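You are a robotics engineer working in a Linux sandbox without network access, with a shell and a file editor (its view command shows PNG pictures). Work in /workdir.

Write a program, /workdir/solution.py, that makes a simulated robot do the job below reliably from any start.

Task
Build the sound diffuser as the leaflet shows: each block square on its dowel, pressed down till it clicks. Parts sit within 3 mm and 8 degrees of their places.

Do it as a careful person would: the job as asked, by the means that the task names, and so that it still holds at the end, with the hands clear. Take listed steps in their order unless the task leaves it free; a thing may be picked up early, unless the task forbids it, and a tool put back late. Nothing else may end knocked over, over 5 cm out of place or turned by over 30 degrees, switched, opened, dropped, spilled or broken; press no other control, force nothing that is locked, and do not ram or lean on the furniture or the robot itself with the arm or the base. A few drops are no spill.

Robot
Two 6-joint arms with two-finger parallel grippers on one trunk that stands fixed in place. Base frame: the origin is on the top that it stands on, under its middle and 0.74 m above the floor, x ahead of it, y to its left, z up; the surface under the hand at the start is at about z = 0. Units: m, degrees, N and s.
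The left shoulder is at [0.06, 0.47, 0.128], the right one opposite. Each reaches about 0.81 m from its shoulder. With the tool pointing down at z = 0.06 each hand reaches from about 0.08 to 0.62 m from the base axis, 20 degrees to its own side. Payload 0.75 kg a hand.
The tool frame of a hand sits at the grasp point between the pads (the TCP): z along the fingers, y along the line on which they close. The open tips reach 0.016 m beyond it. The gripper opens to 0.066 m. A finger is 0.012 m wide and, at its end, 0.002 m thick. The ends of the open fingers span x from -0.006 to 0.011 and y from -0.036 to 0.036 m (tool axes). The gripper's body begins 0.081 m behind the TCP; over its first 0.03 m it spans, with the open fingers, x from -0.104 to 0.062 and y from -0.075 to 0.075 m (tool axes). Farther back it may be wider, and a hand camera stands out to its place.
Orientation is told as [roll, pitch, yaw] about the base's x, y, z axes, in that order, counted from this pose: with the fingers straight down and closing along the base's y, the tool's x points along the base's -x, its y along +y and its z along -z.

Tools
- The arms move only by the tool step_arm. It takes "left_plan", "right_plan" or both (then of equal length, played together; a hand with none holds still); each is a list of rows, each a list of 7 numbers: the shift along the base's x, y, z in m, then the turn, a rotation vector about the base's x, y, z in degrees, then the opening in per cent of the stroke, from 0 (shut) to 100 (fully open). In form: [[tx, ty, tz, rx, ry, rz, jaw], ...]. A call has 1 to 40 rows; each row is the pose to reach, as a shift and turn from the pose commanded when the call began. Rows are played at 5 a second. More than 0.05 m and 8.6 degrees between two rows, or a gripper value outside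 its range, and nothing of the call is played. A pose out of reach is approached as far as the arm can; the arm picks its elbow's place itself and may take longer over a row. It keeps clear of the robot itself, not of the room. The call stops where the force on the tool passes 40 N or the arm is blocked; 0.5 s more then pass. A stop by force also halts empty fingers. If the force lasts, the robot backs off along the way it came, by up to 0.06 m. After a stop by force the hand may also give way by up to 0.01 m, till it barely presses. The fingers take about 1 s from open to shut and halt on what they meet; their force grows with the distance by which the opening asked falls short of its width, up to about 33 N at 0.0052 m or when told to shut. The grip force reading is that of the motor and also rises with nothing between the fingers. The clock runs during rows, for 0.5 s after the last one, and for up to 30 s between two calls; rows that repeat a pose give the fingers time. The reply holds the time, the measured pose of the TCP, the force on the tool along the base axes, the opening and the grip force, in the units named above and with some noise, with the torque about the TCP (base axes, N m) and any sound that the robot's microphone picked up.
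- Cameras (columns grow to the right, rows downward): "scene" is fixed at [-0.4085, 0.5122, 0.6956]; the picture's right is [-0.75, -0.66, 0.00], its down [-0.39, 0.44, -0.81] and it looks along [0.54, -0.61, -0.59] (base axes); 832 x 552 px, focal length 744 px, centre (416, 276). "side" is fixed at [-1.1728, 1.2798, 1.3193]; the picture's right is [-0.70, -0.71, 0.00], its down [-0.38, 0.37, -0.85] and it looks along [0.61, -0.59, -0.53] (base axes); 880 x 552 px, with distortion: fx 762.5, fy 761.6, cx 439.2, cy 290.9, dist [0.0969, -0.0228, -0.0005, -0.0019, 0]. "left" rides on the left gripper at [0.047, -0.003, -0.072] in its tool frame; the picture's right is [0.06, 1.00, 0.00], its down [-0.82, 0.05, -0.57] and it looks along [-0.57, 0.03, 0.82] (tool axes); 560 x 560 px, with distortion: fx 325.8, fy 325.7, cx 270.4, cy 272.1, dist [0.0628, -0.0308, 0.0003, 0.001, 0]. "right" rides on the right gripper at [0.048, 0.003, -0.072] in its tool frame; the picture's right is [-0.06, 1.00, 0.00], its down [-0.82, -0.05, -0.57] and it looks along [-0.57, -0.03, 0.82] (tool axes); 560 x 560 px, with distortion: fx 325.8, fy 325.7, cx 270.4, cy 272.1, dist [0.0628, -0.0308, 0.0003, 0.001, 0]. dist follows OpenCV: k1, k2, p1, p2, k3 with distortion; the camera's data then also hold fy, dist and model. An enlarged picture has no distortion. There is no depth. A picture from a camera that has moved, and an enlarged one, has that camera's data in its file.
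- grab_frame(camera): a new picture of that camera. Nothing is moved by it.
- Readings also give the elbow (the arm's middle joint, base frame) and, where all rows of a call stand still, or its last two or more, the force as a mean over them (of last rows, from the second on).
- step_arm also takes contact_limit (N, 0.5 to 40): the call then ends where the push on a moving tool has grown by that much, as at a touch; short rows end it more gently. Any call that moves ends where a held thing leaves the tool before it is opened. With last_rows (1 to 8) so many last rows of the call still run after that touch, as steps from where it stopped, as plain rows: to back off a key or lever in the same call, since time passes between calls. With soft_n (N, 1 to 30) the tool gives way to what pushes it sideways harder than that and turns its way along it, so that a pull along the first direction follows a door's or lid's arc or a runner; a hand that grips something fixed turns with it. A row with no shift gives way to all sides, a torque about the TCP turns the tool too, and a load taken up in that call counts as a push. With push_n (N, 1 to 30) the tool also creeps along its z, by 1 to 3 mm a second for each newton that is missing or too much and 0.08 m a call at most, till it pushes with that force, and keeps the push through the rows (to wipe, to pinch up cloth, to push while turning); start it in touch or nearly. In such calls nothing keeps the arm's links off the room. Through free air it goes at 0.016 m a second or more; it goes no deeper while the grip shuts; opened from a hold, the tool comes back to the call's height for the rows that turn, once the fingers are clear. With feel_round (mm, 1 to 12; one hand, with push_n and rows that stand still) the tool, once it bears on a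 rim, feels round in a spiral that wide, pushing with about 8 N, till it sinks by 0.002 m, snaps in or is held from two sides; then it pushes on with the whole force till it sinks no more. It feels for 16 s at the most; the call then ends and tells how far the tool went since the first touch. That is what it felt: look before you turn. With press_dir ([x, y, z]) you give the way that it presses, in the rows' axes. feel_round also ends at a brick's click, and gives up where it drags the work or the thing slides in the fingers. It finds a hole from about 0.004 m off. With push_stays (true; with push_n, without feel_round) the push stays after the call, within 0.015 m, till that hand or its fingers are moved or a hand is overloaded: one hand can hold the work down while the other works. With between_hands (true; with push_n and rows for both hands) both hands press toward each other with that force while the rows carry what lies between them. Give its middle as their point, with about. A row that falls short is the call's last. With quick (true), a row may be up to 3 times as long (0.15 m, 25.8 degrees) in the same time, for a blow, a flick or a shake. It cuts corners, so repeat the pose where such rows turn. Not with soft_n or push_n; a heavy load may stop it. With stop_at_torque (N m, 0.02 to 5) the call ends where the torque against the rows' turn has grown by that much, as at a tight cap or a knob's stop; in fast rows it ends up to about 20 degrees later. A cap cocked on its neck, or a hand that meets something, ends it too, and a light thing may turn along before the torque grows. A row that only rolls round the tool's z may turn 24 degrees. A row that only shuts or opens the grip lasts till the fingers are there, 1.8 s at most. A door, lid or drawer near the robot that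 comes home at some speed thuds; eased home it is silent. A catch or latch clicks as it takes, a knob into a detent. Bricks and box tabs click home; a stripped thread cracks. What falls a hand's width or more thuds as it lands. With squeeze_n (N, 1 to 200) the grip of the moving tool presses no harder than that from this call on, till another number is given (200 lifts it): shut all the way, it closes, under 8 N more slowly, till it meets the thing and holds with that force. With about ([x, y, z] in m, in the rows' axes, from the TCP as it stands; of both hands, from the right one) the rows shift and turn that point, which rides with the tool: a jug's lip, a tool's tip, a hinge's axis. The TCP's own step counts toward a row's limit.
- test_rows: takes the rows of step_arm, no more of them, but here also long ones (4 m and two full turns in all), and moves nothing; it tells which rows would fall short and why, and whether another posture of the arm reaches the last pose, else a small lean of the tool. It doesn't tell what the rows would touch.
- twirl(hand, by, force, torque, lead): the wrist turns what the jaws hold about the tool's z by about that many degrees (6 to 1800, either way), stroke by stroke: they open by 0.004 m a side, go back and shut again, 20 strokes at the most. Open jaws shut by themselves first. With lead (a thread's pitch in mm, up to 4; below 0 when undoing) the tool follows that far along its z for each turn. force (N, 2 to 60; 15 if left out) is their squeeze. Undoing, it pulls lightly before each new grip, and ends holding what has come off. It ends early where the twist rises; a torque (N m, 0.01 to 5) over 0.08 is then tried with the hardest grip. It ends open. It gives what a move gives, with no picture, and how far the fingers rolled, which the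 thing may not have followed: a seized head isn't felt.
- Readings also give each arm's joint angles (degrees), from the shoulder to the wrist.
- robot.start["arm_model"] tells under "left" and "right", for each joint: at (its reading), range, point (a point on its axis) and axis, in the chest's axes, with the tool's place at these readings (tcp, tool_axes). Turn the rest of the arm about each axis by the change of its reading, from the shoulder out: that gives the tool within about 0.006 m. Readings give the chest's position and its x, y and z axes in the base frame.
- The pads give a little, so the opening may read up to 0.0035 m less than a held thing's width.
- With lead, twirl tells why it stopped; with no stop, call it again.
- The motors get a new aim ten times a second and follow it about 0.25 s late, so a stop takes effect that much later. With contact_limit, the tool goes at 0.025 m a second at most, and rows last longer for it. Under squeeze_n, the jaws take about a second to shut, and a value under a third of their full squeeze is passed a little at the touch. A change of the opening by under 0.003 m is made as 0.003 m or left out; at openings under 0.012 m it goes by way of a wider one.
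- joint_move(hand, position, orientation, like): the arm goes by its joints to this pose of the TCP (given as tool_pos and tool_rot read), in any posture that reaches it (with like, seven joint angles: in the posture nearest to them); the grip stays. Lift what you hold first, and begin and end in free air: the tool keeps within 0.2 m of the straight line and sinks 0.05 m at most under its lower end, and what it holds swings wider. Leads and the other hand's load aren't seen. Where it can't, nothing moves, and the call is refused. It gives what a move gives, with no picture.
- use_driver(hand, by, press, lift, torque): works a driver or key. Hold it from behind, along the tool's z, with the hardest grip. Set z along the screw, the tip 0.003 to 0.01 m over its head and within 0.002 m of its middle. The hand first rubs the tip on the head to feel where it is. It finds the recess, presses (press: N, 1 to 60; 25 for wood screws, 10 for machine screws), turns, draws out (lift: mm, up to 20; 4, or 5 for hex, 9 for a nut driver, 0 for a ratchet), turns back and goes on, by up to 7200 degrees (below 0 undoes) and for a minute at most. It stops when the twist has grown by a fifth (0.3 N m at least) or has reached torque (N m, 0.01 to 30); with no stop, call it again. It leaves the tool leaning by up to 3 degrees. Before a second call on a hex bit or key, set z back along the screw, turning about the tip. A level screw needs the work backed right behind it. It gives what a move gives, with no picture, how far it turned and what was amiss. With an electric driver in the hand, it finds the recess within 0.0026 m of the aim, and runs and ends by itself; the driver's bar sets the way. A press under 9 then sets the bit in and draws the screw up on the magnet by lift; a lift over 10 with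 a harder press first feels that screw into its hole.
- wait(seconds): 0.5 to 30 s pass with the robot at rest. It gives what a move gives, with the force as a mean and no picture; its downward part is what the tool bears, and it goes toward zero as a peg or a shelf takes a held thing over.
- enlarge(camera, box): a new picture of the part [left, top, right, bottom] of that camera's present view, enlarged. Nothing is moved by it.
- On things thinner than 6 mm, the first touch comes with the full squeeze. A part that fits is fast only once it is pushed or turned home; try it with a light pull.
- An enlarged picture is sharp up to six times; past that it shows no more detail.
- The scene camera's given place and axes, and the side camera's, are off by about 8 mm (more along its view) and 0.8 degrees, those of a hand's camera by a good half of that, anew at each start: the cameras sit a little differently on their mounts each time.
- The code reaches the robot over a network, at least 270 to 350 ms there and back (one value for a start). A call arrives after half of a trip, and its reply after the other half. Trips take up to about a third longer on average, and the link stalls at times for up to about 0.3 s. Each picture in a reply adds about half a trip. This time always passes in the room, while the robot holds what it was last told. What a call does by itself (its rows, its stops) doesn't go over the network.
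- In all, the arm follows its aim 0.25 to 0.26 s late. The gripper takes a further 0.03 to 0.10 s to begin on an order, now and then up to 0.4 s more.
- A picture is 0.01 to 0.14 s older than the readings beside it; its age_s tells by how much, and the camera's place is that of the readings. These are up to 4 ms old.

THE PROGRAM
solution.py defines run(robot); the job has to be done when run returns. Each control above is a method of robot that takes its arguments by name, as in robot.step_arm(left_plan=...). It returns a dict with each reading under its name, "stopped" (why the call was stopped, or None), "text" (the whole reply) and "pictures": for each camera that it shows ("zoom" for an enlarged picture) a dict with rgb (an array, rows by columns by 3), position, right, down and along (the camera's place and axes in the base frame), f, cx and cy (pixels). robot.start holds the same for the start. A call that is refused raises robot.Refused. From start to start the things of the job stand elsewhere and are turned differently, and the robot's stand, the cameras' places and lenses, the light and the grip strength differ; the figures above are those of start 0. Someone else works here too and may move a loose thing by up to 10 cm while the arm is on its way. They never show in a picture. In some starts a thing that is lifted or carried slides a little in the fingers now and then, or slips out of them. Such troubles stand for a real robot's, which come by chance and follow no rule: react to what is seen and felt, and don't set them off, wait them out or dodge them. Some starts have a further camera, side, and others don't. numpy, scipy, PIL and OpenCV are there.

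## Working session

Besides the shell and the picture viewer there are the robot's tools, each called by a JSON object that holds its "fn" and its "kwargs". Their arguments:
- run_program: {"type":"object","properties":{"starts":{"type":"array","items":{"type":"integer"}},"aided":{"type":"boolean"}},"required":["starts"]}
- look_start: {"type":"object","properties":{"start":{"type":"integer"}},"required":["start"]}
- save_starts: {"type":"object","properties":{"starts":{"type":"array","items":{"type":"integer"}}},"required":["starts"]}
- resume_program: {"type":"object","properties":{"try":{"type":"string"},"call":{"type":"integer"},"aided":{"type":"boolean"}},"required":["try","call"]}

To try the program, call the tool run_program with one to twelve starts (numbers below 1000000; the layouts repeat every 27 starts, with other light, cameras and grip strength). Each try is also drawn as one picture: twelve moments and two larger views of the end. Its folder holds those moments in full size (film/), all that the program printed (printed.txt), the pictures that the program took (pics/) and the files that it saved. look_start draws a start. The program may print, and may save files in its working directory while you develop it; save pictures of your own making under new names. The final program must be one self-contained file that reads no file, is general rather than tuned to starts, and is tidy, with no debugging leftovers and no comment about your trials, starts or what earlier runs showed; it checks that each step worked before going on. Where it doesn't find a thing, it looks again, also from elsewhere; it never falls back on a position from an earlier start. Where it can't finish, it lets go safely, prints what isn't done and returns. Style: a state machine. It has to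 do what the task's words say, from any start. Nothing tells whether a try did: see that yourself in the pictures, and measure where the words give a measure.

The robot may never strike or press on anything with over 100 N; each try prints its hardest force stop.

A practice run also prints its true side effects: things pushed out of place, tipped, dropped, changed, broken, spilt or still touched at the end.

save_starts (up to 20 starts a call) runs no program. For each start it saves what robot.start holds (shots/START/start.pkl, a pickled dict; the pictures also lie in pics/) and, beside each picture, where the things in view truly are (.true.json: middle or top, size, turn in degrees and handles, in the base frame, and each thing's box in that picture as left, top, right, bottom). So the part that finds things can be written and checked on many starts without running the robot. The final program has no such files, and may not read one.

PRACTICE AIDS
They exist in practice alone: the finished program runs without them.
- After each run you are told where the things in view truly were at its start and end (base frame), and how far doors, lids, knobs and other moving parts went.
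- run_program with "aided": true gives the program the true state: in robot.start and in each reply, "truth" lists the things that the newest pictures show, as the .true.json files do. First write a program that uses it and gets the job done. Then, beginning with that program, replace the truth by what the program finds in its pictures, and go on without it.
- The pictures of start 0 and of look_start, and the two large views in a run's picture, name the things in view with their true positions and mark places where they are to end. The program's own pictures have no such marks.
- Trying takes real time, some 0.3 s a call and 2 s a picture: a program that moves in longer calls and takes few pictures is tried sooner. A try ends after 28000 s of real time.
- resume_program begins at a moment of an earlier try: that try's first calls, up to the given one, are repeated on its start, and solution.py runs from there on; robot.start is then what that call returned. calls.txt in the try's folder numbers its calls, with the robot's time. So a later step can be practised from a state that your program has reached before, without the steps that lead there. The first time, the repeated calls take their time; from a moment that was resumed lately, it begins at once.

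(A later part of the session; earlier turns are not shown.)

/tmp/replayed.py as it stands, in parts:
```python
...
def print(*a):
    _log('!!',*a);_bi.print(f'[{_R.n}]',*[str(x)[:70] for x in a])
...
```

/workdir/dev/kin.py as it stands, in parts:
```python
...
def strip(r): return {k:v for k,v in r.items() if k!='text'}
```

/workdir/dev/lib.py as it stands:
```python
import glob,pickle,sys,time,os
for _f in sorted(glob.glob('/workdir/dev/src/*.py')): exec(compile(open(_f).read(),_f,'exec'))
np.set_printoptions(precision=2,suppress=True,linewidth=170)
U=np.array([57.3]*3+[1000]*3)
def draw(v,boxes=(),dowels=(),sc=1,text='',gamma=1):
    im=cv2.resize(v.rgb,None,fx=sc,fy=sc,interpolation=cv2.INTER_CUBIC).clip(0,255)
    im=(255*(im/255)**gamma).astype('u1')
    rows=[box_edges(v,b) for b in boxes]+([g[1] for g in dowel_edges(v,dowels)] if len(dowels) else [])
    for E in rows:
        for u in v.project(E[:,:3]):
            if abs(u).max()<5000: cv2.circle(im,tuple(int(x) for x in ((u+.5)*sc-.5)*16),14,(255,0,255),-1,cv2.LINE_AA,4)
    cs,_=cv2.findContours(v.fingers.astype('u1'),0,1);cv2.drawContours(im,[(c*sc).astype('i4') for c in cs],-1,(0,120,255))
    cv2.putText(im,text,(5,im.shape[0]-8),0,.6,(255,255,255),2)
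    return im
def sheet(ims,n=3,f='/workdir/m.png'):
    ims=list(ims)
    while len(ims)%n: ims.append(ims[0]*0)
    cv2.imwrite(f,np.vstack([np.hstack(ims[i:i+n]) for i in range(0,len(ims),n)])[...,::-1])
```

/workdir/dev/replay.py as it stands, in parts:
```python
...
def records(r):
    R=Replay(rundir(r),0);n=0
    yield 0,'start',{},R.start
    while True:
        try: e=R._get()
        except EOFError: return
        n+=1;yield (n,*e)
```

{"fn": "run_program", "kwargs": {"starts": [28,29,31,32,35,38,45,46,63,66,67,68]}}

```text
start 28: the program ran to its end; ended at 3261 s after 1426 calls; force stops 0; side effects: none; picture: runs/025_start28/film.png
truly, at the start (base frame, m): dowel board middle [0.237, 0.035, 0.02], turned 91.0 degrees; cream block middle [0.315, 0.222, 0.015], turned -83.0 degrees; cream block middle [0.149, -0.176, 0.015], turned -39.0 degrees; cream block middle [0.178, 0.229, 0.015], turned 149.0 degrees; cream block middle [0.397, -0.081, 0.015], turned 31.0 degrees; yellow block middle [0.476, -0.358, 0.019], turned -8.0 degrees; yellow block middle [0.097, 0.26, 0.019], turned 153.0 degrees; yellow block middle [0.494, -0.08, 0.019], turned 177.0 degrees; yellow block middle [0.488, 0.177, 0.019], turned 0.0 degrees; red block middle [0.393, -0.199, 0.019], turned -106.0 degrees; red block middle [0.137, -0.252, 0.019], turned 179.0 degrees; red block middle [0.235, -0.37, 0.019], turned -85.0 degrees; red block middle [0.496, 0.354, 0.019], turned -144.0 degrees; teal block middle [0.478, 0.083, 0.019], turned -86.0 degrees; teal block middle [0.403, 0.257, 0.019], turned -159.0 degrees; teal block middle [0.449, -0.49, 0.019], turned -162.0 degrees
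truly, at the end (base frame, m): dowel board middle [0.236, 0.034, 0.02], turned 91.0 degrees; cream block middle [0.196, -0.007, 0.042], turned -179.0 degrees; cream block middle [0.234, 0.074, 0.042], turned 2.0 degrees; cream block middle [0.277, -0.045, 0.042], turned 91.0 degrees; cream block middle [0.315, 0.036, 0.042], turned 91.0 degrees; yellow block middle [0.233, 0.114, 0.052], turned -88.0 degrees; yellow block middle [0.314, 0.076, 0.052], turned 1.0 degrees; yellow block middle [0.194, 0.073, 0.052], turned -89.0 degrees; yellow block middle [0.276, -0.005, 0.052], turned 92.0 degrees; red block middle [0.197, -0.047, 0.062], turned 1.0 degrees; red block middle [0.316, -0.004, 0.062], turned 91.0 degrees; red block middle [0.273, 0.115, 0.062], turned 1.0 degrees; red block middle [0.235, 0.034, 0.062], turned 1.0 degrees; teal block middle [0.237, -0.046, 0.072], turned -89.0 degrees; teal block middle [0.313, 0.116, 0.072], turned 2.0 degrees; teal block middle [0.275, 0.035, 0.072], turned 91.0 degrees
[147] line_up: dev drop
[418] line_up: dev drop
[673] line_up: dev drop
[783] line_up: dev drop
[964] line_up: dev drop
[1125] line_up: dev drop
[1426] All blocks are pressed home.
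seated 20 cpu 491

start 29: the program ran to its end; ended at 3078 s after 1396 calls; force stops 1, the hardest at 56 N; side effects: none; picture: runs/025_start29/film.png
truly, at the start (base frame, m): dowel board middle [0.331, 0.0, 0.02], turned -92.0 degrees; cream block middle [0.191, -0.153, 0.015], turned -3.0 degrees; cream block middle [0.118, 0.061, 0.015], turned -86.0 degrees; cream block middle [0.333, 0.256, 0.015], turned 176.0 degrees; cream block middle [0.156, -0.232, 0.015], turned 33.0 degrees; yellow block middle [0.098, -0.134, 0.019], turned -39.0 degrees; yellow block middle [0.189, 0.25, 0.019], turned -95.0 degrees; yellow block middle [0.473, -0.457, 0.019], turned 175.0 degrees; yellow block middle [0.119, 0.14, 0.019], turned 72.0 degrees; red block middle [0.298, -0.222, 0.019], turned -56.0 degrees; red block middle [0.27, -0.447, 0.019], turned 130.0 degrees; red block middle [0.109, -0.337, 0.019], turned 155.0 degrees; red block middle [0.094, 0.272, 0.019], turned -73.0 degrees; teal block middle [0.327, -0.309, 0.019], turned 10.0 degrees; teal block middle [0.337, 0.169, 0.019], turned -12.0 degrees; teal block middle [0.142, -0.027, 0.019], turned -36.0 degrees
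truly, at the end (base frame, m): dowel board middle [0.33, 0.001, 0.02], turned -92.0 degrees; cream block middle [0.372, 0.04, 0.042], turned -2.0 degrees; cream block middle [0.33, -0.039, 0.042], turned -92.0 degrees; cream block middle [0.251, 0.004, 0.042], turned -92.0 degrees; cream block middle [0.294, 0.082, 0.042], turned 88.0 degrees; yellow block middle [0.328, -0.079, 0.052], turned -2.0 degrees; yellow block middle [0.25, -0.036, 0.052], turned 178.0 degrees; yellow block middle [0.37, -0.04, 0.052], turned 178.0 degrees; yellow block middle [0.292, 0.042, 0.052], turned -2.0 degrees; red block middle [0.331, 0.001, 0.062], turned -92.0 degrees; red block middle [0.289, -0.078, 0.062], turned 88.0 degrees; red block middle [0.252, 0.044, 0.062], turned -92.0 degrees; red block middle [0.374, 0.08, 0.062], turned 178.0 degrees; teal block middle [0.249, -0.076, 0.072], turned 88.0 degrees; teal block middle [0.371, 0.0, 0.072], turned 89.0 degrees; teal block middle [0.334, 0.081, 0.072], turned 178.0 degrees
[121] line_up: dev drop
[360] line_up: dev drop
[445] line_up: dev drop
[527] line_up: dev drop
[681] take: something is in the fingers' way
[685] search: stopped in row 4 (right hand): the force on the tool passed it
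[1002] line_up: dev drop
[1261] line_up: dev drop
[1278] approach: the brown block isn't where it was
[1294] peek: the brown block isn't where it was
[1396] All blocks are pressed home.
seated 20 cpu 460

start 31: the program ran to its end; ended at 5586 s after 2689 calls; force stops 1, the hardest at 40 N; side effects: none; picture: runs/025_start31/film.png
truly, at the start (base frame, m): dowel board middle [0.286, 0.06, 0.02], turned -90.0 degrees; cream block middle [0.383, 0.318, 0.015], turned -29.0 degrees; cream block middle [0.438, -0.157, 0.015], turned 109.0 degrees; cream block middle [0.201, 0.325, 0.015], turned 36.0 degrees; cream block middle [0.154, -0.352, 0.015], turned -152.0 degrees; yellow block middle [0.267, -0.315, 0.019], turned -171.0 degrees; yellow block middle [0.061, 0.248, 0.019], turned -99.0 degrees; yellow block middle [0.303, -0.135, 0.019], turned -42.0 degrees; yellow block middle [0.417, 0.226, 0.019], turned -7.0 degrees; red block middle [0.114, -0.001, 0.019], turned 147.0 degrees; red block middle [0.326, -0.209, 0.019], turned 1.0 degrees; red block middle [0.432, -0.331, 0.019], turned 100.0 degrees; red block middle [0.27, 0.25, 0.019], turned -11.0 degrees; teal block middle [0.427, -0.249, 0.019], turned -155.0 degrees; teal block middle [0.086, 0.14, 0.019], turned 134.0 degrees; teal block middle [0.114, -0.267, 0.019], turned -160.0 degrees
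truly, at the end (base frame, m): dowel board middle [0.302, 0.098, 0.02], turned -102.0 degrees; cream block middle [0.224, 0.114, 0.042], turned -11.0 degrees; cream block middle [0.28, 0.184, 0.042], turned -11.0 degrees; cream block middle [0.295, 0.058, 0.042], turned 78.0 degrees; cream block middle [0.35, 0.129, 0.042], turned 168.0 degrees; yellow block middle [0.272, 0.145, 0.052], turned 168.0 degrees; yellow block middle [0.334, 0.05, 0.052], turned -12.0 degrees; yellow block middle [0.287, 0.019, 0.052], turned 168.0 degrees; yellow block middle [0.216, 0.075, 0.052], turned 168.0 degrees; red block middle [0.303, 0.098, 0.062], turned 78.0 degrees; red block middle [0.358, 0.168, 0.062], turned -102.0 degrees; red block middle [0.247, 0.027, 0.062], turned 78.0 degrees; red block middle [0.233, 0.153, 0.062], turned -102.0 degrees; teal block middle [0.319, 0.176, 0.072], turned -12.0 degrees; teal block middle [0.342, 0.09, 0.072], turned 78.0 degrees; teal block middle [0.208, 0.036, 0.072], turned -12.0 degrees
[79] line_up: dev drop
[226] insert: the cream block doesn't go down
[365] insert: the cream block doesn't go down
[490] insert: the cream block doesn't go down
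[616] insert: the cream block doesn't go down
[667] insert: the board isn't where it was
[696] line_up: the board isn't where it was
[821] insert: the cream block doesn't go down
[947] insert: the cream block doesn't go down
[977] line_up: the board isn't where it was
[1054] choose: no way to take a cream block
[1219] line_up: dev drop
[1393] line_up: stopped in row 7 (left hand): the held thing left the tool; t
[1530] line_up: stopped in row 8 (right hand): the held thing left the tool; 
[1627] line_up: dev drop
[1677] approach: the red block isn't where it was
[1800] set_down: stopped in row 6 (left hand): the held thing left the tool; 
[1842] line_up: dev drop
[1955] line_up: dev drop
[2055] take: stopped in row 5 (right hand): the held thing left the tool; the
[2153] approach: the teal block isn't where it was
[2399] line_up: dev drop
[2566] enter: the brown block doesn't go down
[2572] peek: the brown block isn't where it was
[2600] take: no free way for the left arm
[2618] take: no free way for the left arm
[2689] All blocks are pressed home.
seated 20 cpu 688

start 32: the program ran to its end; ended at 3019 s after 1365 calls; force stops 0; side effects: none; picture: runs/025_start32/film.png
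truly, at the start (base frame, m): dowel board middle [0.336, 0.06, 0.02], turned -90.0 degrees; cream block middle [0.103, 0.279, 0.015], turned 73.0 degrees; cream block middle [0.264, -0.225, 0.015], turned -53.0 degrees; cream block middle [0.382, 0.288, 0.015], turned 105.0 degrees; cream block middle [0.156, 0.004, 0.015], turned -127.0 degrees; yellow block middle [0.068, -0.14, 0.019], turned 125.0 degrees; yellow block middle [0.451, 0.245, 0.019], turned -21.0 degrees; yellow block middle [0.153, -0.151, 0.019], turned 83.0 degrees; yellow block middle [0.227, 0.259, 0.019], turned -15.0 degrees; red block middle [0.321, -0.11, 0.019], turned 51.0 degrees; red block middle [0.342, -0.434, 0.019], turned 4.0 degrees; red block middle [0.457, -0.363, 0.019], turned 36.0 degrees; red block middle [0.164, 0.111, 0.019], turned 3.0 degrees; teal block middle [0.115, -0.245, 0.019], turned 117.0 degrees; teal block middle [0.502, 0.41, 0.019], turned -154.0 degrees; teal block middle [0.431, -0.248, 0.019], turned -32.0 degrees
truly, at the end (base frame, m): dowel board middle [0.336, 0.06, 0.02], turned -90.0 degrees; cream block middle [0.377, 0.1, 0.042], turned 90.0 degrees; cream block middle [0.297, 0.14, 0.042], turned -90.0 degrees; cream block middle [0.257, 0.06, 0.042], turned 90.0 degrees; cream block middle [0.336, 0.02, 0.042], turned -90.0 degrees; yellow block middle [0.376, 0.02, 0.052], turned 90.0 degrees; yellow block middle [0.297, 0.1, 0.052], turned -180.0 degrees; yellow block middle [0.336, -0.02, 0.052], turned 0.0 degrees; yellow block middle [0.256, 0.02, 0.052], turned 0.0 degrees; red block middle [0.257, 0.1, 0.062], turned 180.0 degrees; red block middle [0.296, -0.02, 0.062], turned 90.0 degrees; red block middle [0.377, 0.14, 0.062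], turned 180.0 degrees; red block middle [0.337, 0.06, 0.062], turned 180.0 degrees; teal block middle [0.256, -0.02, 0.072], turned -91.0 degrees; teal block middle [0.377, 0.06, 0.072], turned 90.0 degrees; teal block middle [0.337, 0.14, 0.072], turned 90.0 degrees
[127] line_up: dev drop
[167] line_up: stopped in row 7 (left hand): the held thing left the tool; t
[346] take: stopped in row 5 (left hand): the held thing left the tool; the 
[361] peek: the yellow block isn't where it was
[456] line_up: dev drop
[584] line_up: dev drop
[737] line_up: stopped in row 7 (left hand): the held thing left the tool; t
[864] take: stopped in row 5 (left hand): the held thing left the tool; the 
[943] line_up: dev drop
[1290] line_up: dev drop
[1365] All blocks are pressed home.
seated 20 cpu 482

start 35: the program ran to its end; ended at 3011 s after 1371 calls; force stops 0; side effects: none; picture: runs/025_start35/film.png
truly, at the start (base frame, m): dowel board middle [0.336, 0.01, 0.02], turned -90.0 degrees; cream block middle [0.264, 0.276, 0.015], turned -87.0 degrees; cream block middle [0.123, 0.169, 0.015], turned 16.0 degrees; cream block middle [0.18, 0.252, 0.015], turned -180.0 degrees; cream block middle [0.373, -0.383, 0.015], turned -47.0 degrees; yellow block middle [0.271, -0.246, 0.019], turned 58.0 degrees; yellow block middle [0.118, -0.055, 0.019], turned 25.0 degrees; yellow block middle [0.146, -0.17, 0.019], turned -176.0 degrees; yellow block middle [0.562, 0.27, 0.019], turned 160.0 degrees; red block middle [0.137, -0.312, 0.019], turned 97.0 degrees; red block middle [0.22, -0.148, 0.019], turned -101.0 degrees; red block middle [0.305, -0.454, 0.019], turned 102.0 degrees; red block middle [0.404, 0.226, 0.019], turned 62.0 degrees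; teal block middle [0.608, -0.342, 0.019], turned 31.0 degrees; teal block middle [0.116, 0.023, 0.019], turned 19.0 degrees; teal block middle [0.486, -0.016, 0.019], turned 47.0 degrees
truly, at the end (base frame, m): dowel board middle [0.335, 0.009, 0.02], turned -90.0 degrees; cream block middle [0.297, 0.089, 0.042], turned 90.0 degrees; cream block middle [0.256, 0.009, 0.042], turned 0.0 degrees; cream block middle [0.336, -0.031, 0.042], turned -180.0 degrees; cream block middle [0.377, 0.049, 0.042], turned 0.0 degrees; yellow block middle [0.376, -0.031, 0.052], turned -90.0 degrees; yellow block middle [0.336, -0.071, 0.052], turned 90.0 degrees; yellow block middle [0.297, 0.049, 0.052], turned 180.0 degrees; yellow block middle [0.256, -0.031, 0.052], turned 180.0 degrees; red block middle [0.257, 0.049, 0.062], turned -90.0 degrees; red block middle [0.296, -0.071, 0.062], turned 0.0 degrees; red block middle [0.336, 0.009, 0.062], turned 90.0 degrees; red block middle [0.377, 0.089, 0.062], turned -90.0 degrees; teal block middle [0.296, 0.009, 0.072], turned 179.0 degrees; teal block middle [0.337, 0.089, 0.072], turned 90.0 degrees; teal block middle [0.376, 0.009, 0.072], turned -90.0 degrees
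[170] line_up: dev drop
[246] line_up: dev drop
[471] line_up: dev drop
[647] set_down: stopped in row 10 (right hand): the held thing left the tool
[802] line_up: dev drop
[988] line_up: dev drop
[1030] choose: no teal block in sight
[1129] line_up: dev drop
[1371] All blocks are pressed home.
seated 20 cpu 381

start 38: the program ran to its end; ended at 3060 s after 1402 calls; force stops 0; side effects: none; picture: runs/025_start38/film.png
truly, at the start (base frame, m): dowel board middle [0.336, 0.06, 0.02], turned -90.0 degrees; cream block middle [0.114, 0.358, 0.015], turned -108.0 degrees; cream block middle [0.183, -0.24, 0.015], turned 136.0 degrees; cream block middle [0.306, 0.352, 0.015], turned 93.0 degrees; cream block middle [0.243, -0.173, 0.015], turned 88.0 degrees; yellow block middle [0.133, -0.057, 0.019], turned -115.0 degrees; yellow block middle [0.154, 0.185, 0.019], turned -146.0 degrees; yellow block middle [0.313, -0.222, 0.019], turned -87.0 degrees; yellow block middle [0.475, 0.251, 0.019], turned -147.0 degrees; red block middle [0.324, -0.122, 0.019], turned 87.0 degrees; red block middle [0.242, -0.38, 0.019], turned -159.0 degrees; red block middle [0.419, -0.236, 0.019], turned -146.0 degrees; red block middle [0.533, 0.351, 0.019], turned -127.0 degrees; teal block middle [0.462, -0.102, 0.019], turned 127.0 degrees; teal block middle [0.16, 0.062, 0.019], turned -116.0 degrees; teal block middle [0.404, -0.318, 0.019], turned -2.0 degrees
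truly, at the end (base frame, m): dowel board middle [0.336, 0.06, 0.02], turned -90.0 degrees; cream block middle [0.377, 0.1, 0.042], turned 0.0 degrees; cream block middle [0.297, 0.14, 0.042], turned 90.0 degrees; cream block middle [0.337, 0.02, 0.042], turned 90.0 degrees; cream block middle [0.257, 0.06, 0.042], turned 90.0 degrees; yellow block middle [0.257, 0.02, 0.052], turned 0.0 degrees; yellow block middle [0.297, 0.1, 0.052], turned 180.0 degrees; yellow block middle [0.377, 0.02, 0.052], turned 0.0 degrees; yellow block middle [0.337, -0.02, 0.052], turned 0.0 degrees; red block middle [0.257, 0.1, 0.062], turned -90.0 degrees; red block middle [0.337, 0.06, 0.062], turned 0.0 degrees; red block middle [0.297, -0.02, 0.062], turned 90.0 degrees; red block middle [0.377, 0.14, 0.062], turned 0.0 degrees; teal block middle [0.257, -0.02, 0.072], turned 90.0 degrees; teal block middle [0.337, 0.14, 0.072], turned -90.0 degrees; teal block middle [0.297, 0.06, 0.072], turned 90.0 degrees
[117] line_up: dev drop
[359] line_up: dev drop
[619] line_up: dev drop
[806] take: missed the red block
[919] line_up: dev drop
[1006] line_up: dev drop
[1262] line_up: dev drop
[1402] All blocks are pressed home.
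seated 20 cpu 370

start 45: the program ran to its end; ended at 2956 s after 1379 calls; force stops 0; side effects: none; picture: runs/025_start45/film.png
truly, at the start (base frame, m): dowel board middle [0.283, 0.04, 0.02], turned -174.0 degrees; cream block middle [0.211, 0.211, 0.015], turned 26.0 degrees; cream block middle [0.171, -0.179, 0.015], turned -165.0 degrees; cream block middle [0.332, 0.302, 0.015], turned 129.0 degrees; cream block middle [0.293, -0.492, 0.015], turned -10.0 degrees; yellow block middle [0.367, -0.175, 0.019], turned -170.0 degrees; yellow block middle [0.467, 0.087, 0.019], turned 74.0 degrees; yellow block middle [0.167, -0.265, 0.019], turned -144.0 degrees; yellow block middle [0.601, 0.284, 0.019], turned 60.0 degrees; red block middle [0.635, -0.286, 0.019], turned -4.0 degrees; red block middle [0.282, -0.135, 0.019], turned -60.0 degrees; red block middle [0.09, -0.141, 0.019], turned -92.0 degrees; red block middle [0.328, 0.218, 0.019], turned 94.0 degrees; teal block middle [0.468, -0.139, 0.019], turned -22.0 degrees; teal block middle [0.183, 0.289, 0.019], turned -173.0 degrees; teal block middle [0.41, -0.503, 0.019], turned 141.0 degrees
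truly, at the end (base frame, m): dowel board middle [0.282, 0.039, 0.02], turned -174.0 degrees; cream block middle [0.243, 0.034, 0.042], turned 7.0 degrees; cream block middle [0.274, 0.117, 0.042], turned -174.0 degrees; cream block middle [0.327, 0.003, 0.042], turned 96.0 degrees; cream block middle [0.358, 0.086, 0.042], turned 96.0 degrees; yellow block middle [0.247, -0.006, 0.052], turned -84.0 degrees; yellow block middle [0.234, 0.113, 0.052], turned -84.0 degrees; yellow block middle [0.203, 0.029, 0.052], turned -84.0 degrees; yellow block middle [0.318, 0.082, 0.052], turned 96.0 degrees; red block middle [0.314, 0.122, 0.062], turned -83.0 degrees; red block middle [0.199, 0.069, 0.062], turned 6.0 degrees; red block middle [0.282, 0.038, 0.062], turned 6.0 degrees; red block middle [0.366, 0.007, 0.062], turned -174.0 degrees; teal block middle [0.287, -0.002, 0.072], turned -83.0 degrees; teal block middle [0.362, 0.047, 0.072], turned -173.0 degrees; teal block middle [0.278, 0.078, 0.072], turned 96.0 degrees
[189] line_up: dev drop
[448] line_up: dev drop
[525] line_up: dev drop
[871] line_up: dev drop
[1044] line_up: dev drop
[1303] line_up: dev drop
[1379] All blocks are pressed home.
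seated 20 cpu 407

start 46: the program ran to its end; ended at 3202 s after 1399 calls; force stops 0; side effects: none; picture: runs/025_start46/film.png
truly, at the start (base frame, m): dowel board middle [0.352, 0.028, 0.02], turned -87.0 degrees; cream block middle [0.528, 0.312, 0.015], turned -99.0 degrees; cream block middle [0.351, -0.323, 0.015], turned -41.0 degrees; cream block middle [0.401, 0.314, 0.015], turned 179.0 degrees; cream block middle [0.178, -0.055, 0.015], turned 67.0 degrees; yellow block middle [0.123, -0.299, 0.019], turned -48.0 degrees; yellow block middle [0.245, 0.265, 0.019], turned -169.0 degrees; yellow block middle [0.406, -0.445, 0.019], turned 127.0 degrees; yellow block middle [0.319, 0.308, 0.019], turned 8.0 degrees; red block middle [0.279, -0.405, 0.019], turned 175.0 degrees; red block middle [0.366, -0.174, 0.019], turned 89.0 degrees; red block middle [0.553, -0.26, 0.019], turned -47.0 degrees; red block middle [0.147, 0.022, 0.019], turned -175.0 degrees; teal block middle [0.472, -0.149, 0.019], turned 16.0 degrees; teal block middle [0.401, 0.212, 0.019], turned -51.0 degrees; teal block middle [0.111, -0.198, 0.019], turned 152.0 degrees
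truly, at the end (base frame, m): dowel board middle [0.351, 0.029, 0.02], turned -87.0 degrees; cream block middle [0.309, 0.107, 0.042], turned -177.0 degrees; cream block middle [0.354, -0.011, 0.042], turned 2.0 degrees; cream block middle [0.39, 0.071, 0.042], turned 93.0 degrees; cream block middle [0.272, 0.026, 0.042], turned 93.0 degrees; yellow block middle [0.394, -0.009, 0.052], turned 3.0 degrees; yellow block middle [0.274, -0.014, 0.052], turned 3.0 degrees; yellow block middle [0.355, -0.051, 0.052], turned 93.0 degrees; yellow block middle [0.31, 0.067, 0.052], turned -177.0 degrees; red block middle [0.27, 0.066, 0.062], turned -87.0 degrees; red block middle [0.316, -0.052, 0.062], turned 2.0 degrees; red block middle [0.388, 0.111, 0.062], turned -87.0 degrees; red block middle [0.352, 0.029, 0.062], turned -177.0 degrees; teal block middle [0.392, 0.031, 0.072], turned -87.0 degrees; teal block middle [0.312, 0.027, 0.072], turned 92.0 degrees; teal block middle [0.348, 0.109, 0.072], turned 93.0 degrees
[101] line_up: dev drop
[154] choose: no way to take a cream block
[159] approach: the cream block isn't where it was
[300] line_up: dev drop
[581] line_up: dev drop
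[917] line_up: dev drop
[1096] line_up: dev drop
[1179] line_up: dev drop
[1399] All blocks are pressed home.
seated 20 cpu 566

start 63: the program ran to its end; ended at 2952 s after 1358 calls; force stops 0; side effects: none; picture: runs/025_start63/film.png
truly, at the start (base frame, m): dowel board middle [0.336, 0.01, 0.02], turned -90.0 degrees; cream block middle [0.489, 0.084, 0.015], turned -15.0 degrees; cream block middle [0.171, -0.387, 0.015], turned 73.0 degrees; cream block middle [0.408, 0.166, 0.015], turned 26.0 degrees; cream block middle [0.163, -0.044, 0.015], turned 30.0 degrees; yellow block middle [0.269, -0.476, 0.019], turned -78.0 degrees; yellow block middle [0.437, 0.284, 0.019], turned 91.0 degrees; yellow block middle [0.159, -0.216, 0.019], turned -72.0 degrees; yellow block middle [0.154, 0.058, 0.019], turned 124.0 degrees; red block middle [0.418, -0.346, 0.019], turned 152.0 degrees; red block middle [0.317, -0.352, 0.019], turned 26.0 degrees; red block middle [0.38, -0.444, 0.019], turned 122.0 degrees; red block middle [0.156, 0.296, 0.019], turned 112.0 degrees; teal block middle [0.249, -0.263, 0.019], turned 62.0 degrees; teal block middle [0.607, 0.306, 0.019], turned 143.0 degrees; teal block middle [0.053, -0.15, 0.019], turned 13.0 degrees
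truly, at the end (base frame, m): dowel board middle [0.335, 0.009, 0.02], turned -90.0 degrees; cream block middle [0.296, 0.09, 0.042], turned -90.0 degrees; cream block middle [0.376, 0.049, 0.042], turned 0.0 degrees; cream block middle [0.256, 0.01, 0.042], turned 0.0 degrees; cream block middle [0.336, -0.031, 0.042], turned 0.0 degrees; yellow block middle [0.376, -0.031, 0.052], turned -90.0 degrees; yellow block middle [0.296, 0.05, 0.052], turned 180.0 degrees; yellow block middle [0.336, -0.071, 0.052], turned 180.0 degrees; yellow block middle [0.256, -0.03, 0.052], turned 90.0 degrees; red block middle [0.376, 0.089, 0.062], turned 90.0 degrees; red block middle [0.256, 0.05, 0.062], turned -90.0 degrees; red block middle [0.336, 0.009, 0.062], turned 0.0 degrees; red block middle [0.296, -0.07, 0.062], turned 0.0 degrees; teal block middle [0.296, 0.01, 0.072], turned 0.0 degrees; teal block middle [0.376, 0.009, 0.072], turned 90.0 degrees; teal block middle [0.336, 0.089, 0.072], turned -90.0 degrees
[188] line_up: dev drop
[362] line_up: dev drop
[504] line_up: dev drop
[714] line_up: dev drop
[847] line_up: dev drop
[1157] line_up: dev drop
[1358] All blocks are pressed home.
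seated 20 cpu 440

start 66: the program ran to its end; ended at 2996 s after 1427 calls; force stops 0; side effects: none; picture: runs/025_start66/film.png
truly, at the start (base frame, m): dowel board middle [0.377, 0.066, 0.02], turned -97.0 degrees; cream block middle [0.491, 0.236, 0.015], turned -18.0 degrees; cream block middle [0.204, 0.065, 0.015], turned 62.0 degrees; cream block middle [0.206, 0.155, 0.015], turned 170.0 degrees; cream block middle [0.103, -0.073, 0.015], turned 55.0 degrees; yellow block middle [0.481, -0.313, 0.019], turned -156.0 degrees; yellow block middle [0.1, 0.274, 0.019], turned -44.0 degrees; yellow block middle [0.186, -0.022, 0.019], turned -21.0 degrees; yellow block middle [0.218, 0.321, 0.019], turned -139.0 degrees; red block middle [0.063, -0.226, 0.019], turned 0.0 degrees; red block middle [0.228, -0.394, 0.019], turned -147.0 degrees; red block middle [0.076, -0.32, 0.019], turned -159.0 degrees; red block middle [0.407, 0.266, 0.019], turned -133.0 degrees; teal block middle [0.362, -0.137, 0.019], turned 39.0 degrees; teal block middle [0.217, 0.231, 0.019], turned 8.0 degrees; teal block middle [0.482, -0.176, 0.019], turned 65.0 degrees
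truly, at the end (base frame, m): dowel board middle [0.376, 0.066, 0.02], turned -98.0 degrees; cream block middle [0.422, 0.1, 0.042], turned -8.0 degrees; cream block middle [0.371, 0.026, 0.042], turned -8.0 degrees; cream block middle [0.348, 0.15, 0.042], turned -8.0 degrees; cream block middle [0.297, 0.076, 0.042], turned -8.0 degrees; yellow block middle [0.411, 0.021, 0.052], turned 82.0 degrees; yellow block middle [0.366, -0.014, 0.052], turned -98.0 degrees; yellow block middle [0.292, 0.037, 0.052], turned 173.0 degrees; yellow block middle [0.343, 0.111, 0.052], turned 172.0 degrees; red block middle [0.326, -0.008, 0.062], turned -98.0 degrees; red block middle [0.377, 0.066, 0.062], turned 82.0 degrees; red block middle [0.303, 0.116, 0.062], turned -8.0 degrees; red block middle [0.427, 0.14, 0.062], turned -7.0 degrees; teal block middle [0.416, 0.06, 0.072], turned 82.0 degrees; teal block middle [0.388, 0.145, 0.072], turned 82.0 degrees; teal block middle [0.337, 0.071, 0.072], turned 82.0 degrees
[119] line_up: dev drop
[220] line_up: dev drop
[401] line_up: stopped in row 6 (left hand): the held thing left the tool; t
[564] line_up: dev drop
[705] insert: the red block doesn't go down
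[903] line_up: dev drop
[927] set_down: stopped in row 22 (right hand): the held thing left the tool
[1026] line_up: dev drop
[1205] line_up: dev drop
[1427] All blocks are pressed home.
seated 20 cpu 384

start 67: the program ran to its end; ended at 2834 s after 1270 calls; force stops 0; side effects: none; picture: runs/025_start67/film.png
truly, at the start (base frame, m): dowel board middle [0.374, -0.074, 0.02], turned 97.0 degrees; cream block middle [0.116, 0.173, 0.015], turned 110.0 degrees; cream block middle [0.186, -0.004, 0.015], turned -79.0 degrees; cream block middle [0.476, 0.221, 0.015], turned 52.0 degrees; cream block middle [0.177, -0.135, 0.015], turned -92.0 degrees; yellow block middle [0.34, -0.399, 0.019], turned -94.0 degrees; yellow block middle [0.24, 0.149, 0.019], turned 31.0 degrees; yellow block middle [0.065, -0.302, 0.019], turned 21.0 degrees; yellow block middle [0.346, 0.087, 0.019], turned -178.0 degrees; red block middle [0.086, -0.194, 0.019], turned -143.0 degrees; red block middle [0.209, -0.466, 0.019], turned -137.0 degrees; red block middle [0.183, -0.242, 0.019], turned -69.0 degrees; red block middle [0.466, 0.124, 0.019], turned -46.0 degrees; teal block middle [0.319, -0.259, 0.019], turned -2.0 degrees; teal block middle [0.328, 0.231, 0.019], turned -83.0 degrees; teal block middle [0.428, -0.275, 0.019], turned 47.0 degrees
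truly, at the end (base frame, m): dowel board middle [0.372, -0.073, 0.02], turned 97.0 degrees; cream block middle [0.421, -0.148, 0.042], turned 7.0 degrees; cream block middle [0.367, -0.034, 0.042], turned -83.0 degrees; cream block middle [0.337, -0.118, 0.042], turned 97.0 degrees; cream block middle [0.451, -0.064, 0.042], turned -83.0 degrees; yellow block middle [0.327, -0.039, 0.052], turned 7.0 degrees; yellow block middle [0.446, -0.024, 0.052], turned -173.0 degrees; yellow block middle [0.416, -0.108, 0.052], turned -173.0 degrees; yellow block middle [0.362, 0.006, 0.052], turned -173.0 degrees; red block middle [0.456, -0.103, 0.062], turned 7.0 degrees; red block middle [0.371, -0.074, 0.062], turned 7.0 degrees; red block middle [0.342, -0.158, 0.062], turned -173.0 degrees; red block middle [0.401, 0.011, 0.062], turned 97.0 degrees; teal block middle [0.411, -0.069, 0.072], turned 97.0 degrees; teal block middle [0.381, -0.153, 0.072], turned -173.0 degrees; teal block middle [0.441, 0.016, 0.072], turned -83.0 degrees
[109] line_up: dev drop
[143] approach: the cream block isn't where it was
[327] line_up: dev drop
[573] line_up: dev drop
[724] line_up: dev drop
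[1079] line_up: dev drop
[1270] All blocks are pressed home.
seated 20 cpu 405

start 68: the program ran to its end; ended at 1959 s after 878 calls; force stops 0; side effects: none; picture: runs/025_start68/film.png
truly, at the start (base frame, m): dowel board middle [0.313, 0.057, 0.02], turned 1.0 degrees; cream block middle [0.428, 0.32, 0.015], turned 174.0 degrees; cream block middle [0.081, 0.041, 0.015], turned 180.0 degrees; cream block middle [0.095, 0.266, 0.015], turned -20.0 degrees; cream block middle [0.148, 0.05, 0.015], turned 152.0 degrees; yellow block middle [0.021, -0.139, 0.019], turned 59.0 degrees; yellow block middle [0.401, 0.232, 0.019], turned -103.0 degrees; yellow block middle [0.071, -0.308, 0.019], turned 77.0 degrees; yellow block middle [0.2, 0.258, 0.019], turned 158.0 degrees; red block middle [0.202, -0.116, 0.019], turned 119.0 degrees; red block middle [0.474, -0.196, 0.019], turned -51.0 degrees; red block middle [0.329, -0.292, 0.019], turned 92.0 degrees; red block middle [0.328, 0.346, 0.019], turned 134.0 degrees; teal block middle [0.449, -0.401, 0.019], turned -178.0 degrees; teal block middle [0.083, 0.141, 0.019], turned 157.0 degrees; teal block middle [0.34, -0.182, 0.019], turned 18.0 degrees
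truly, at the end (base frame, m): dowel board middle [0.312, 0.058, 0.02], turned 1.0 degrees; cream block middle [0.233, 0.018, 0.042], turned 91.0 degrees; cream block middle [0.352, 0.059, 0.042], turned 1.0 degrees; cream block middle [0.271, 0.098, 0.042], turned 91.0 degrees; cream block middle [0.313, -0.021, 0.042], turned -179.0 degrees; yellow block middle [0.273, 0.018, 0.052], turned 91.0 degrees; yellow block middle [0.351, 0.099, 0.052], turned 1.0 degrees; yellow block middle [0.353, -0.021, 0.052], turned -179.0 degrees; yellow block middle [0.392, 0.06, 0.052], turned -90.0 degrees; red block middle [0.231, 0.098, 0.062], turned 1.0 degrees; red block middle [0.273, -0.022, 0.062], turned -179.0 degrees; red block middle [0.312, 0.059, 0.062], turned -179.0 degrees; red block middle [0.461, -0.013, 0.019], turned 89.0 degrees; teal block middle [0.449, -0.401, 0.019], turned -178.0 degrees; teal block middle [0.083, 0.141, 0.019], turned 157.0 degrees; teal block middle [0.34, -0.182, 0.019], turned 18.0 degrees
[122] line_up: dev drop
[195] choose: no cream block in sight
[376] take: missed the yellow block
[431] line_up: dev drop
[708] line_up: dev drop
[737] choose: no way to take a red block
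[747] choose: no way to take a red block
[757] choose: no way to take a red block
[767] choose: no way to take a red block
[777] choose: no way to take a red block
[787] choose: no way to take a red block
[797] choose: no way to take a red block
[807] choose: no way to take a red block
[817] choose: no way to take a red block
[827] choose: no way to take a red block
[837] choose: no way to take a red block
[847] choose: no way to take a red block
[857] choose: no way to take a red block
[867] choose: no way to take a red block
[878] Not done: 1 red, 4 teal, 4 brown blocks are still to be fitted.
seated 11 cpu 308
```

```bash
cd /workdir/dev; cat tr.sh; grep -v "settle\|foot\| hold \| board \|search " ../runs/025_start31/trace.txt | awk -F'[][ ]' '$2>=60 && $2<=1230' | cut -c1-220 | head -70
```

```text
#!/bin/bash
# tr.sh run from to
awk -v a=$2 -v b=$3 '{n=substr($1,2)+0} n>=a && n<=b' /workdir/runs/$1/trace.txt | cut -c1-${4:-165}
[67 159] left [-0.7 -0.1  0.   1.7 -0.2  0.1] [ 0.3  0.3  0.  -0.7  0.  -2. ]
[67 159] right [ 1.1  0.5 -0.7 -2.5  0.2  1.3] [-0.2  0.1  0.1  3.  -2.4 -1.1]
[67 159]    teal [ 84 140  17] z[-0.69  0.72  0.  ] yaw134 h2.0
[67 159]    red [114  -2  18] z[-0.84  0.54 -0.  ] yaw147 h2.0
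[67 159]    brown [ 136 -160   19] z[-0.48 -0.88  0.  ] yaw-119 h2.0
[67 159]    yellow [ 303 -134   18] z[ 0.74 -0.67  0.  ] yaw-42 h2.0
[67 159]    red [268 250  19] z[ 0.98 -0.18 -0.  ] yaw-10 h0.6
[67 159]    yellow [417 226  19] z[ 0.99 -0.11  0.01] yaw-6 h1.1
[67 159]    yellow [ 60 249  16] z[-0.14 -0.99  0.  ] yaw-98 h0.8
[67 159]    cream [ 440 -156   14] z[-0. -0.  1.] yaw19 h2.0
[67 159]    brown [436  79  18] z[0.1 1.  0. ] yaw84 h2.0
[67 159]    yellow [ 270 -316   18] z[-0.98 -0.18 -0.  ] yaw-170 h0.5
[67 159]    cream [199 324  14] z[-0. -0.  1.] yaw36 h1.3
[67 159]    cream [384 318  15] z[-0. -0.  1.] yaw62 h1.8
[67 159]    teal [ 360 -453   17] z[ 0.62 -0.78  0.  ] yaw-52 h2.0
[67 159]    brown [  -2 -138   18] z[-0.97  0.26 -0.  ] yaw165 h0.0
[67 159]    teal [ 116 -269   18] z[ 0.94  0.34 -0.  ] yaw20 h0.3
[67 159]    cream [ 155 -356   14] z[0. 0. 1.] yaw28 h0.8
[67 159]    red [ 328 -210   18] z[1.   0.03 0.  ] yaw1 h1.0
[67 159]    teal [ 428 -249   18] z[ 0.9   0.43 -0.  ] yaw26 h0.0
[67 159]    red [ 435 -332   18] z[-0.18  0.98 -0.  ] yaw100 h0.5
[67 159]    brown [ 539 -269   18] z[0.55 0.83 0.  ] yaw56 h0.0
[67 159] MOVE cream [384 318  15] z[-0. -0.  1.] yaw62 h1.8 left lean18 r0 d16 0.31 0.27 (3, 2) [206.2  60.   42. ] cpu16
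[70 170]  seen fits2 sup1.00 n44 [-0.3 -0.6  0.3 -0.4 -0.8  0.3] 4.9
[77 184] DROP 0 cream (3, 2) [-23.2 -38.4  40.7]
[79 186] !! line_up: dev drop
[92 210] SEARCHED missing [] new ['cream [604 780  18] z[0.52 0.85 0.  ] yaw59 h0.0'] gone []
[92 210] MOVE cream [199 324  14] z[-0. -0.  1.] yaw36 h1.3 left lean18 r0 d16 0.44 0.28 (1, 3) [286.3  20.5  41.3] cpu19
[96 222]  seen fits2 sup1.00 n44 [-0.1  0.   0.7  0.8  1.6  0.8] 3.5
[116 256]    < step_arm ['heard: snap'] None
[116 256]    push 18 [0.3, -1.6, 16.3] [ 0.3 -0.8 -0.1]
[119 261] MOVE cream [ 440 -156   14] z[-0. -0.  1.] yaw19 h2.0 right lean18 r0 d16 0.38 0.26 (3, 2) [205.4  59.8  42. ] cpu20
[123 271]  seen fits2 sup0.98 n42 [-0.   0.2  0.4  0.1 -0.2  0.6] 5.0
[226 427] !! insert: the cream block doesn't go down
[245 466] SEARCHED missing [] new [] gone []
[245 466] MOVE cream [ 155 -356   14] z[0. 0. 1.] yaw28 h0.8 right lean-40 r0 d11 0.21 3.27 None [ 220. -204.   15.] cpu28
[248 475]  seen fits2 sup1.00 n37 [-0.   0.1  0.7  0.3  2.9  0.5] 4.2
[259 494] MOVE cream [ 220 -204   15] z[0. 0. 1.] yaw60 h2.0 right lean10 r0 d17 0.29 0.36 (3, 2) [214.4  73.6  41.7] cpu29
[262 498]  seen fits2 sup1.00 n41 [-0.   0.  -0.2  0.4  0.9  0.2] 5.3
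[365 659] !! insert: the cream block doesn't go down
[384 693] SEARCHED missing [] new [] gone []
[384 693] MOVE cream [ 221 -203   15] z[0. 0. 1.] yaw60 h2.0 right lean10 r0 d17 0.29 0.29 (3, 2) [216.4 101.   42.5] cpu35
[387 699]  seen fits2 sup1.00 n41 [-0.   0.  -0.2  0.3 -0.4  0.1] 5.3
[490 857] !! insert: the cream block doesn't go down
[509 892] SEARCHED missing [] new [] gone []
[509 892] MOVE cream [ 441 -156   15] z[0. 0. 1.] yaw0 h2.0 right lean26 r0 d15 0.37 0.3 (3, 2) [218.9 103.8  42.3] cpu42
[512 900]  seen fits2 sup1.00 n44 [-0.3 -0.  -0.2  0.3 -0.6 -0.3] 4.6
[616 1060] !! insert: the cream block doesn't go down
[635 1096] SEARCHED missing [] new [] gone []
[635 1096] MOVE cream [ 221 -203   15] z[0. 0. 1.] yaw60 h2.0 right lean26 r0 d15 0.41 0.31 (0, 1) [349.  124.6  42.5] cpu48
[638 1105]  seen fits2 sup1.00 n31 [ 0.1 -0.1  0.7 -0.5 -2.3 -0.1] 3.7
[650 1135]    push 18 [3.1, 5.3, 17.5] [0.1 0.6 0.8]
[651 1136]    < step_arm ['heard: snap'] None
[651 1136]    push 24 [2.0, 4.0, 21.0] [ 0.  -0.  -1.6]
[654 1142] MOVE cream [ 442 -156   15] z[0. 0. 1.] yaw0 h2.0 right lean33 r0 d14 0.45 0.36 (2, 0) [277.8 179.6  42.8] cpu49
[657 1146]  seen fits2 sup0.98 n41 [-0.1  0.  -0.4 -0.9  0.4 -0.7] 5.9
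[686 1204] SEARCHED missing [] new [] gone []
[686 1204] MOVE cream [ 441 -156   15] z[0. 0. 1.] yaw-60 h2.0 right lean40 r0 d13 0.51 0.7 (3, 2) [223.1 108.6  43.3] cpu53
[689 1212]  seen fits2 sup0.98 n43 [-0.2 -0.1 -0.  -0.2 -0.2 -0. ] 4.0
[715 1267] SEARCHED missing [] new [] gone []
[715 1267] MOVE cream [ 440 -156   15] z[0. 0. 1.] yaw-60 h2.0 right lean10 r0 d17 0.3 1.79 (3, 2) [222.6 108.5  43. ] cpu56
[718 1273]  seen fits2 sup0.95 n39 [ 0.  -0.1  0.3  0.6  2.5 -0.6] 5.2
[821 1433] !! insert: the cream block doesn't go down
[840 1467] SEARCHED missing [] new [] gone []
[840 1467] MOVE cream [ 441 -153   15] z[0. 0. 1.] yaw30 h2.0 left lean40 r0 d13 0.78 0.5 (3, 2) [225.2 112.1  42.5] cpu64
[844 1479]  seen fits2 sup0.96 n22 [-0.3 -0.1  0.3 -2.8 -2.3  0.3] 3.7
[947 1644] !! insert: the cream block doesn't go down
[966 1683] SEARCHED missing [] new [] gone []
[966 1683] MOVE cream [160 296  15] z[0. 0. 1.] yaw-60 h2.0 left lean18 r0 d16 0.35 0.3 (3, 2) [226.9 113.   41.9] cpu72
[970 1693]  seen fits2 sup0.93 n41 [ 0.1 -0.2  0.4  2.   1.1 -0.6] 5.0
```

```bash
cd /workdir/dev; awk -F'[][ ]' '$2>=655 && $2<=700' ../runs/025_start29/trace.txt | cut -c1-330 | head -60; cat t29.py t12.py
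```

```text
[655 1475]  hold fits1 sup1.00 n78 [ 0.1  0.1  0.1 -0.  -0.1 -0.1]
[655 1475]  board fits7 sup0.79 n157 [-0.1 -0.3  0.   1.9 -0.5  0.6]
[657 1478]  hold fits1 sup0.97 n76 [-0. -0.  0. -0.  0. -0.]
[657 1478]  board fits7 sup0.77 n149 [ 0.  -0.  -0.   0.2  0.2  0. ]
[658 1480]    settle 1 0.55
[659 1483]    foot [ 1.6  0.3 40.5]
[661 1484]  hold fits1 sup0.97 n62 [ 0.  0. -0.  0. -0. -0.]
[661 1484]  board fits7 sup0.72 n134 [ 0.   0.  -0.   0.  -0.5 -0.1]
[661 1484]    settle 0 0.4
[662 1487]    foot [ 1.4 -0.7 20.5]
[664 1489]  hold fits1 sup1.00 n56 [-0.   0.1 -0.   0.   0.   0.1]
[664 1489]  board fits7 sup0.71 n121 [ 0.  -0.  -0.1  0.   0.3  0. ]
[666 1493]    settle 2 0.62
[667 1495]    foot [-0.2 -0.9  4.2]
[668 1498]    < step_arm ['heard: snap'] None
[668 1498]    push 18 [-3.3, -2.6, 19.1] [-1.3 -0.1 -0.9]
[671 1503] MOVE red [ 107 -342   17] z[-0.91  0.41 -0.  ] yaw156 h0.0 right SLIDE 0.43 0 None [ 151.6 -264.5   17.2] cpu203
[673 1506]  seen fits2 sup0.96 n43 [ 0.1  0.5 -0.4 -0.7  2.4  1.5] 2.9
[673 1506] MOVE red [ 106 -340   19] z[-0.91  0.42  0.01] yaw155 h2.9 right lean45 r18 d12 2.14 4.24 None [ 112. -136.   35.] cpu215
[676 1524]  seen fits2 sup0.96 n65 [-0.1 -0.9  0.3  3.9 -0.1  1. ] 4.0
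[681 1530]    settle 3 14.87
[681 1530] !! take: something is in the fingers' way
[685 1535]    < step_arm [] stopped in row 4 (right hand): the force on the tool passed its limit at 56 N (the readings are from after the stop); the commanded pose is now the measured one
[685 1535] !! search: stopped in row 4 (right hand): the force on the tool passed its limit at 56 N (the readings are from after the stop); the commanded pose is now the measured one
[690 1546]  search right 0.84/224 [316.9  -0.7  27.8] -91.81
[690 1546]  board fits7 sup0.84 n225 [ 0. -0.  0.  0.  0. -0.]
[698 1561] SEARCHED missing [] new [] gone []
[698 1561] MOVE red [ 113 -339   18] z[-0.86  0.52 -0.01] yaw149 h4.0 right lean45 r18 d12 3.35 4.25 None [  96. -140.   35.] cpu228
from lib import *
from replay import records
# t29 run from count : the first pictures after a call
ims=[]
for a in sys.argv[1:]:
    r,n0,c=a.split(':');k=0
    for n,name,kw,rep in records(r):
        if n>=int(n0) and name=='grab_frame':
            ims.append(cv2.putText(np.ascontiguousarray(list(rep['pictures'].values())[0]['rgb']),f'{r[9:]}:{n}',(5,550),0,.7,(255,255,255),2));k+=1
            if k>=int(c): break
sheet(ims,3 if len(ims)<=6 else 4)
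from lib import *
from replay import records
r=sys.argv[1];ns=[int(x) for x in sys.argv[2].split(',')];ims=[]
for n,name,kw,rep in records(r):
    if n in ns:
        if rep['pictures']: ims.append(cv2.putText(np.ascontiguousarray(list(rep['pictures'].values())[0]['rgb']),str(n),(5,550),0,.7,(255,255,255),2))
        else: print(n,name,rep['text'][:700])
    if n>=max(ns): break
if ims: sheet(ims,min(3,len(ims)))
```

```bash
cd /workdir/dev; cat > t36.py <<'EOF'
from lib import *
from replay import records
r=sys.argv[1];a,b=map(int,sys.argv[2:4]);side=sys.argv[4]
for n,name,kw,rep in records(r):
    if n>b: break
    if n>=a:
        if not isinstance(rep,dict): print(n,name,'REFUSED',rep[:200]);continue
        rows=kw.get(side+'_plan');extra=[l[:260] for l in rep['text'].split('\n') if not l.startswith(('left_','right_','time','chest','pict'))and l.strip()]
        print(n,name,len(rows) if rows else '',np.round(rows[-1],3) if rows else '',rep[side+'_tool_pos'],rep[side+'_tool_rot'],rep[side+'_wrist_force'],rep[side+'_joint angles'],extra if name!='grab_frame' else '')
EOF
python3 t36.py 025_start29 674 688 right; python3 t12.py 025_start29 673,676,690,692,694,696
```

```text
674 joint_move   [0.2139, -0.3325, 0.1169] [-7.2, -34.3, -175.0] [-1.0, -0.5, 0.0] [24.6, -4.7, 0.0, 124.9, 17.7, 90.3, -163.0] []
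675 step_arm 19 [ -0.17   0.04  -0.04 -43.36 -66.74 -23.18  81.82] [0.0427, -0.2958, 0.0821] [25.3, 40.4, 160.4] [0.1, 0.3, -0.8] [108.6, 5.5, 0.0, 126.7, -11.3, 93.2, -38.3] ["right joints allow a turn about the tool's z of: [210.0, -130.0]"]Traceback (most recent call last):
  File "/workdir/dev/t36.py", line 9, in <module>
    print(n,name,len(rows) if rows else '',np.round(rows[-1],3) if rows else '',rep[side+'_tool_pos'],rep[side+'_tool_rot'],rep[side+'_wrist_force'],rep[side+'_joint angles'],extra if name!='grab_frame' else '')
                                                                                ~~~^^^^^^^^^^^^^^^^^^
KeyError: 'right_tool_pos'
```

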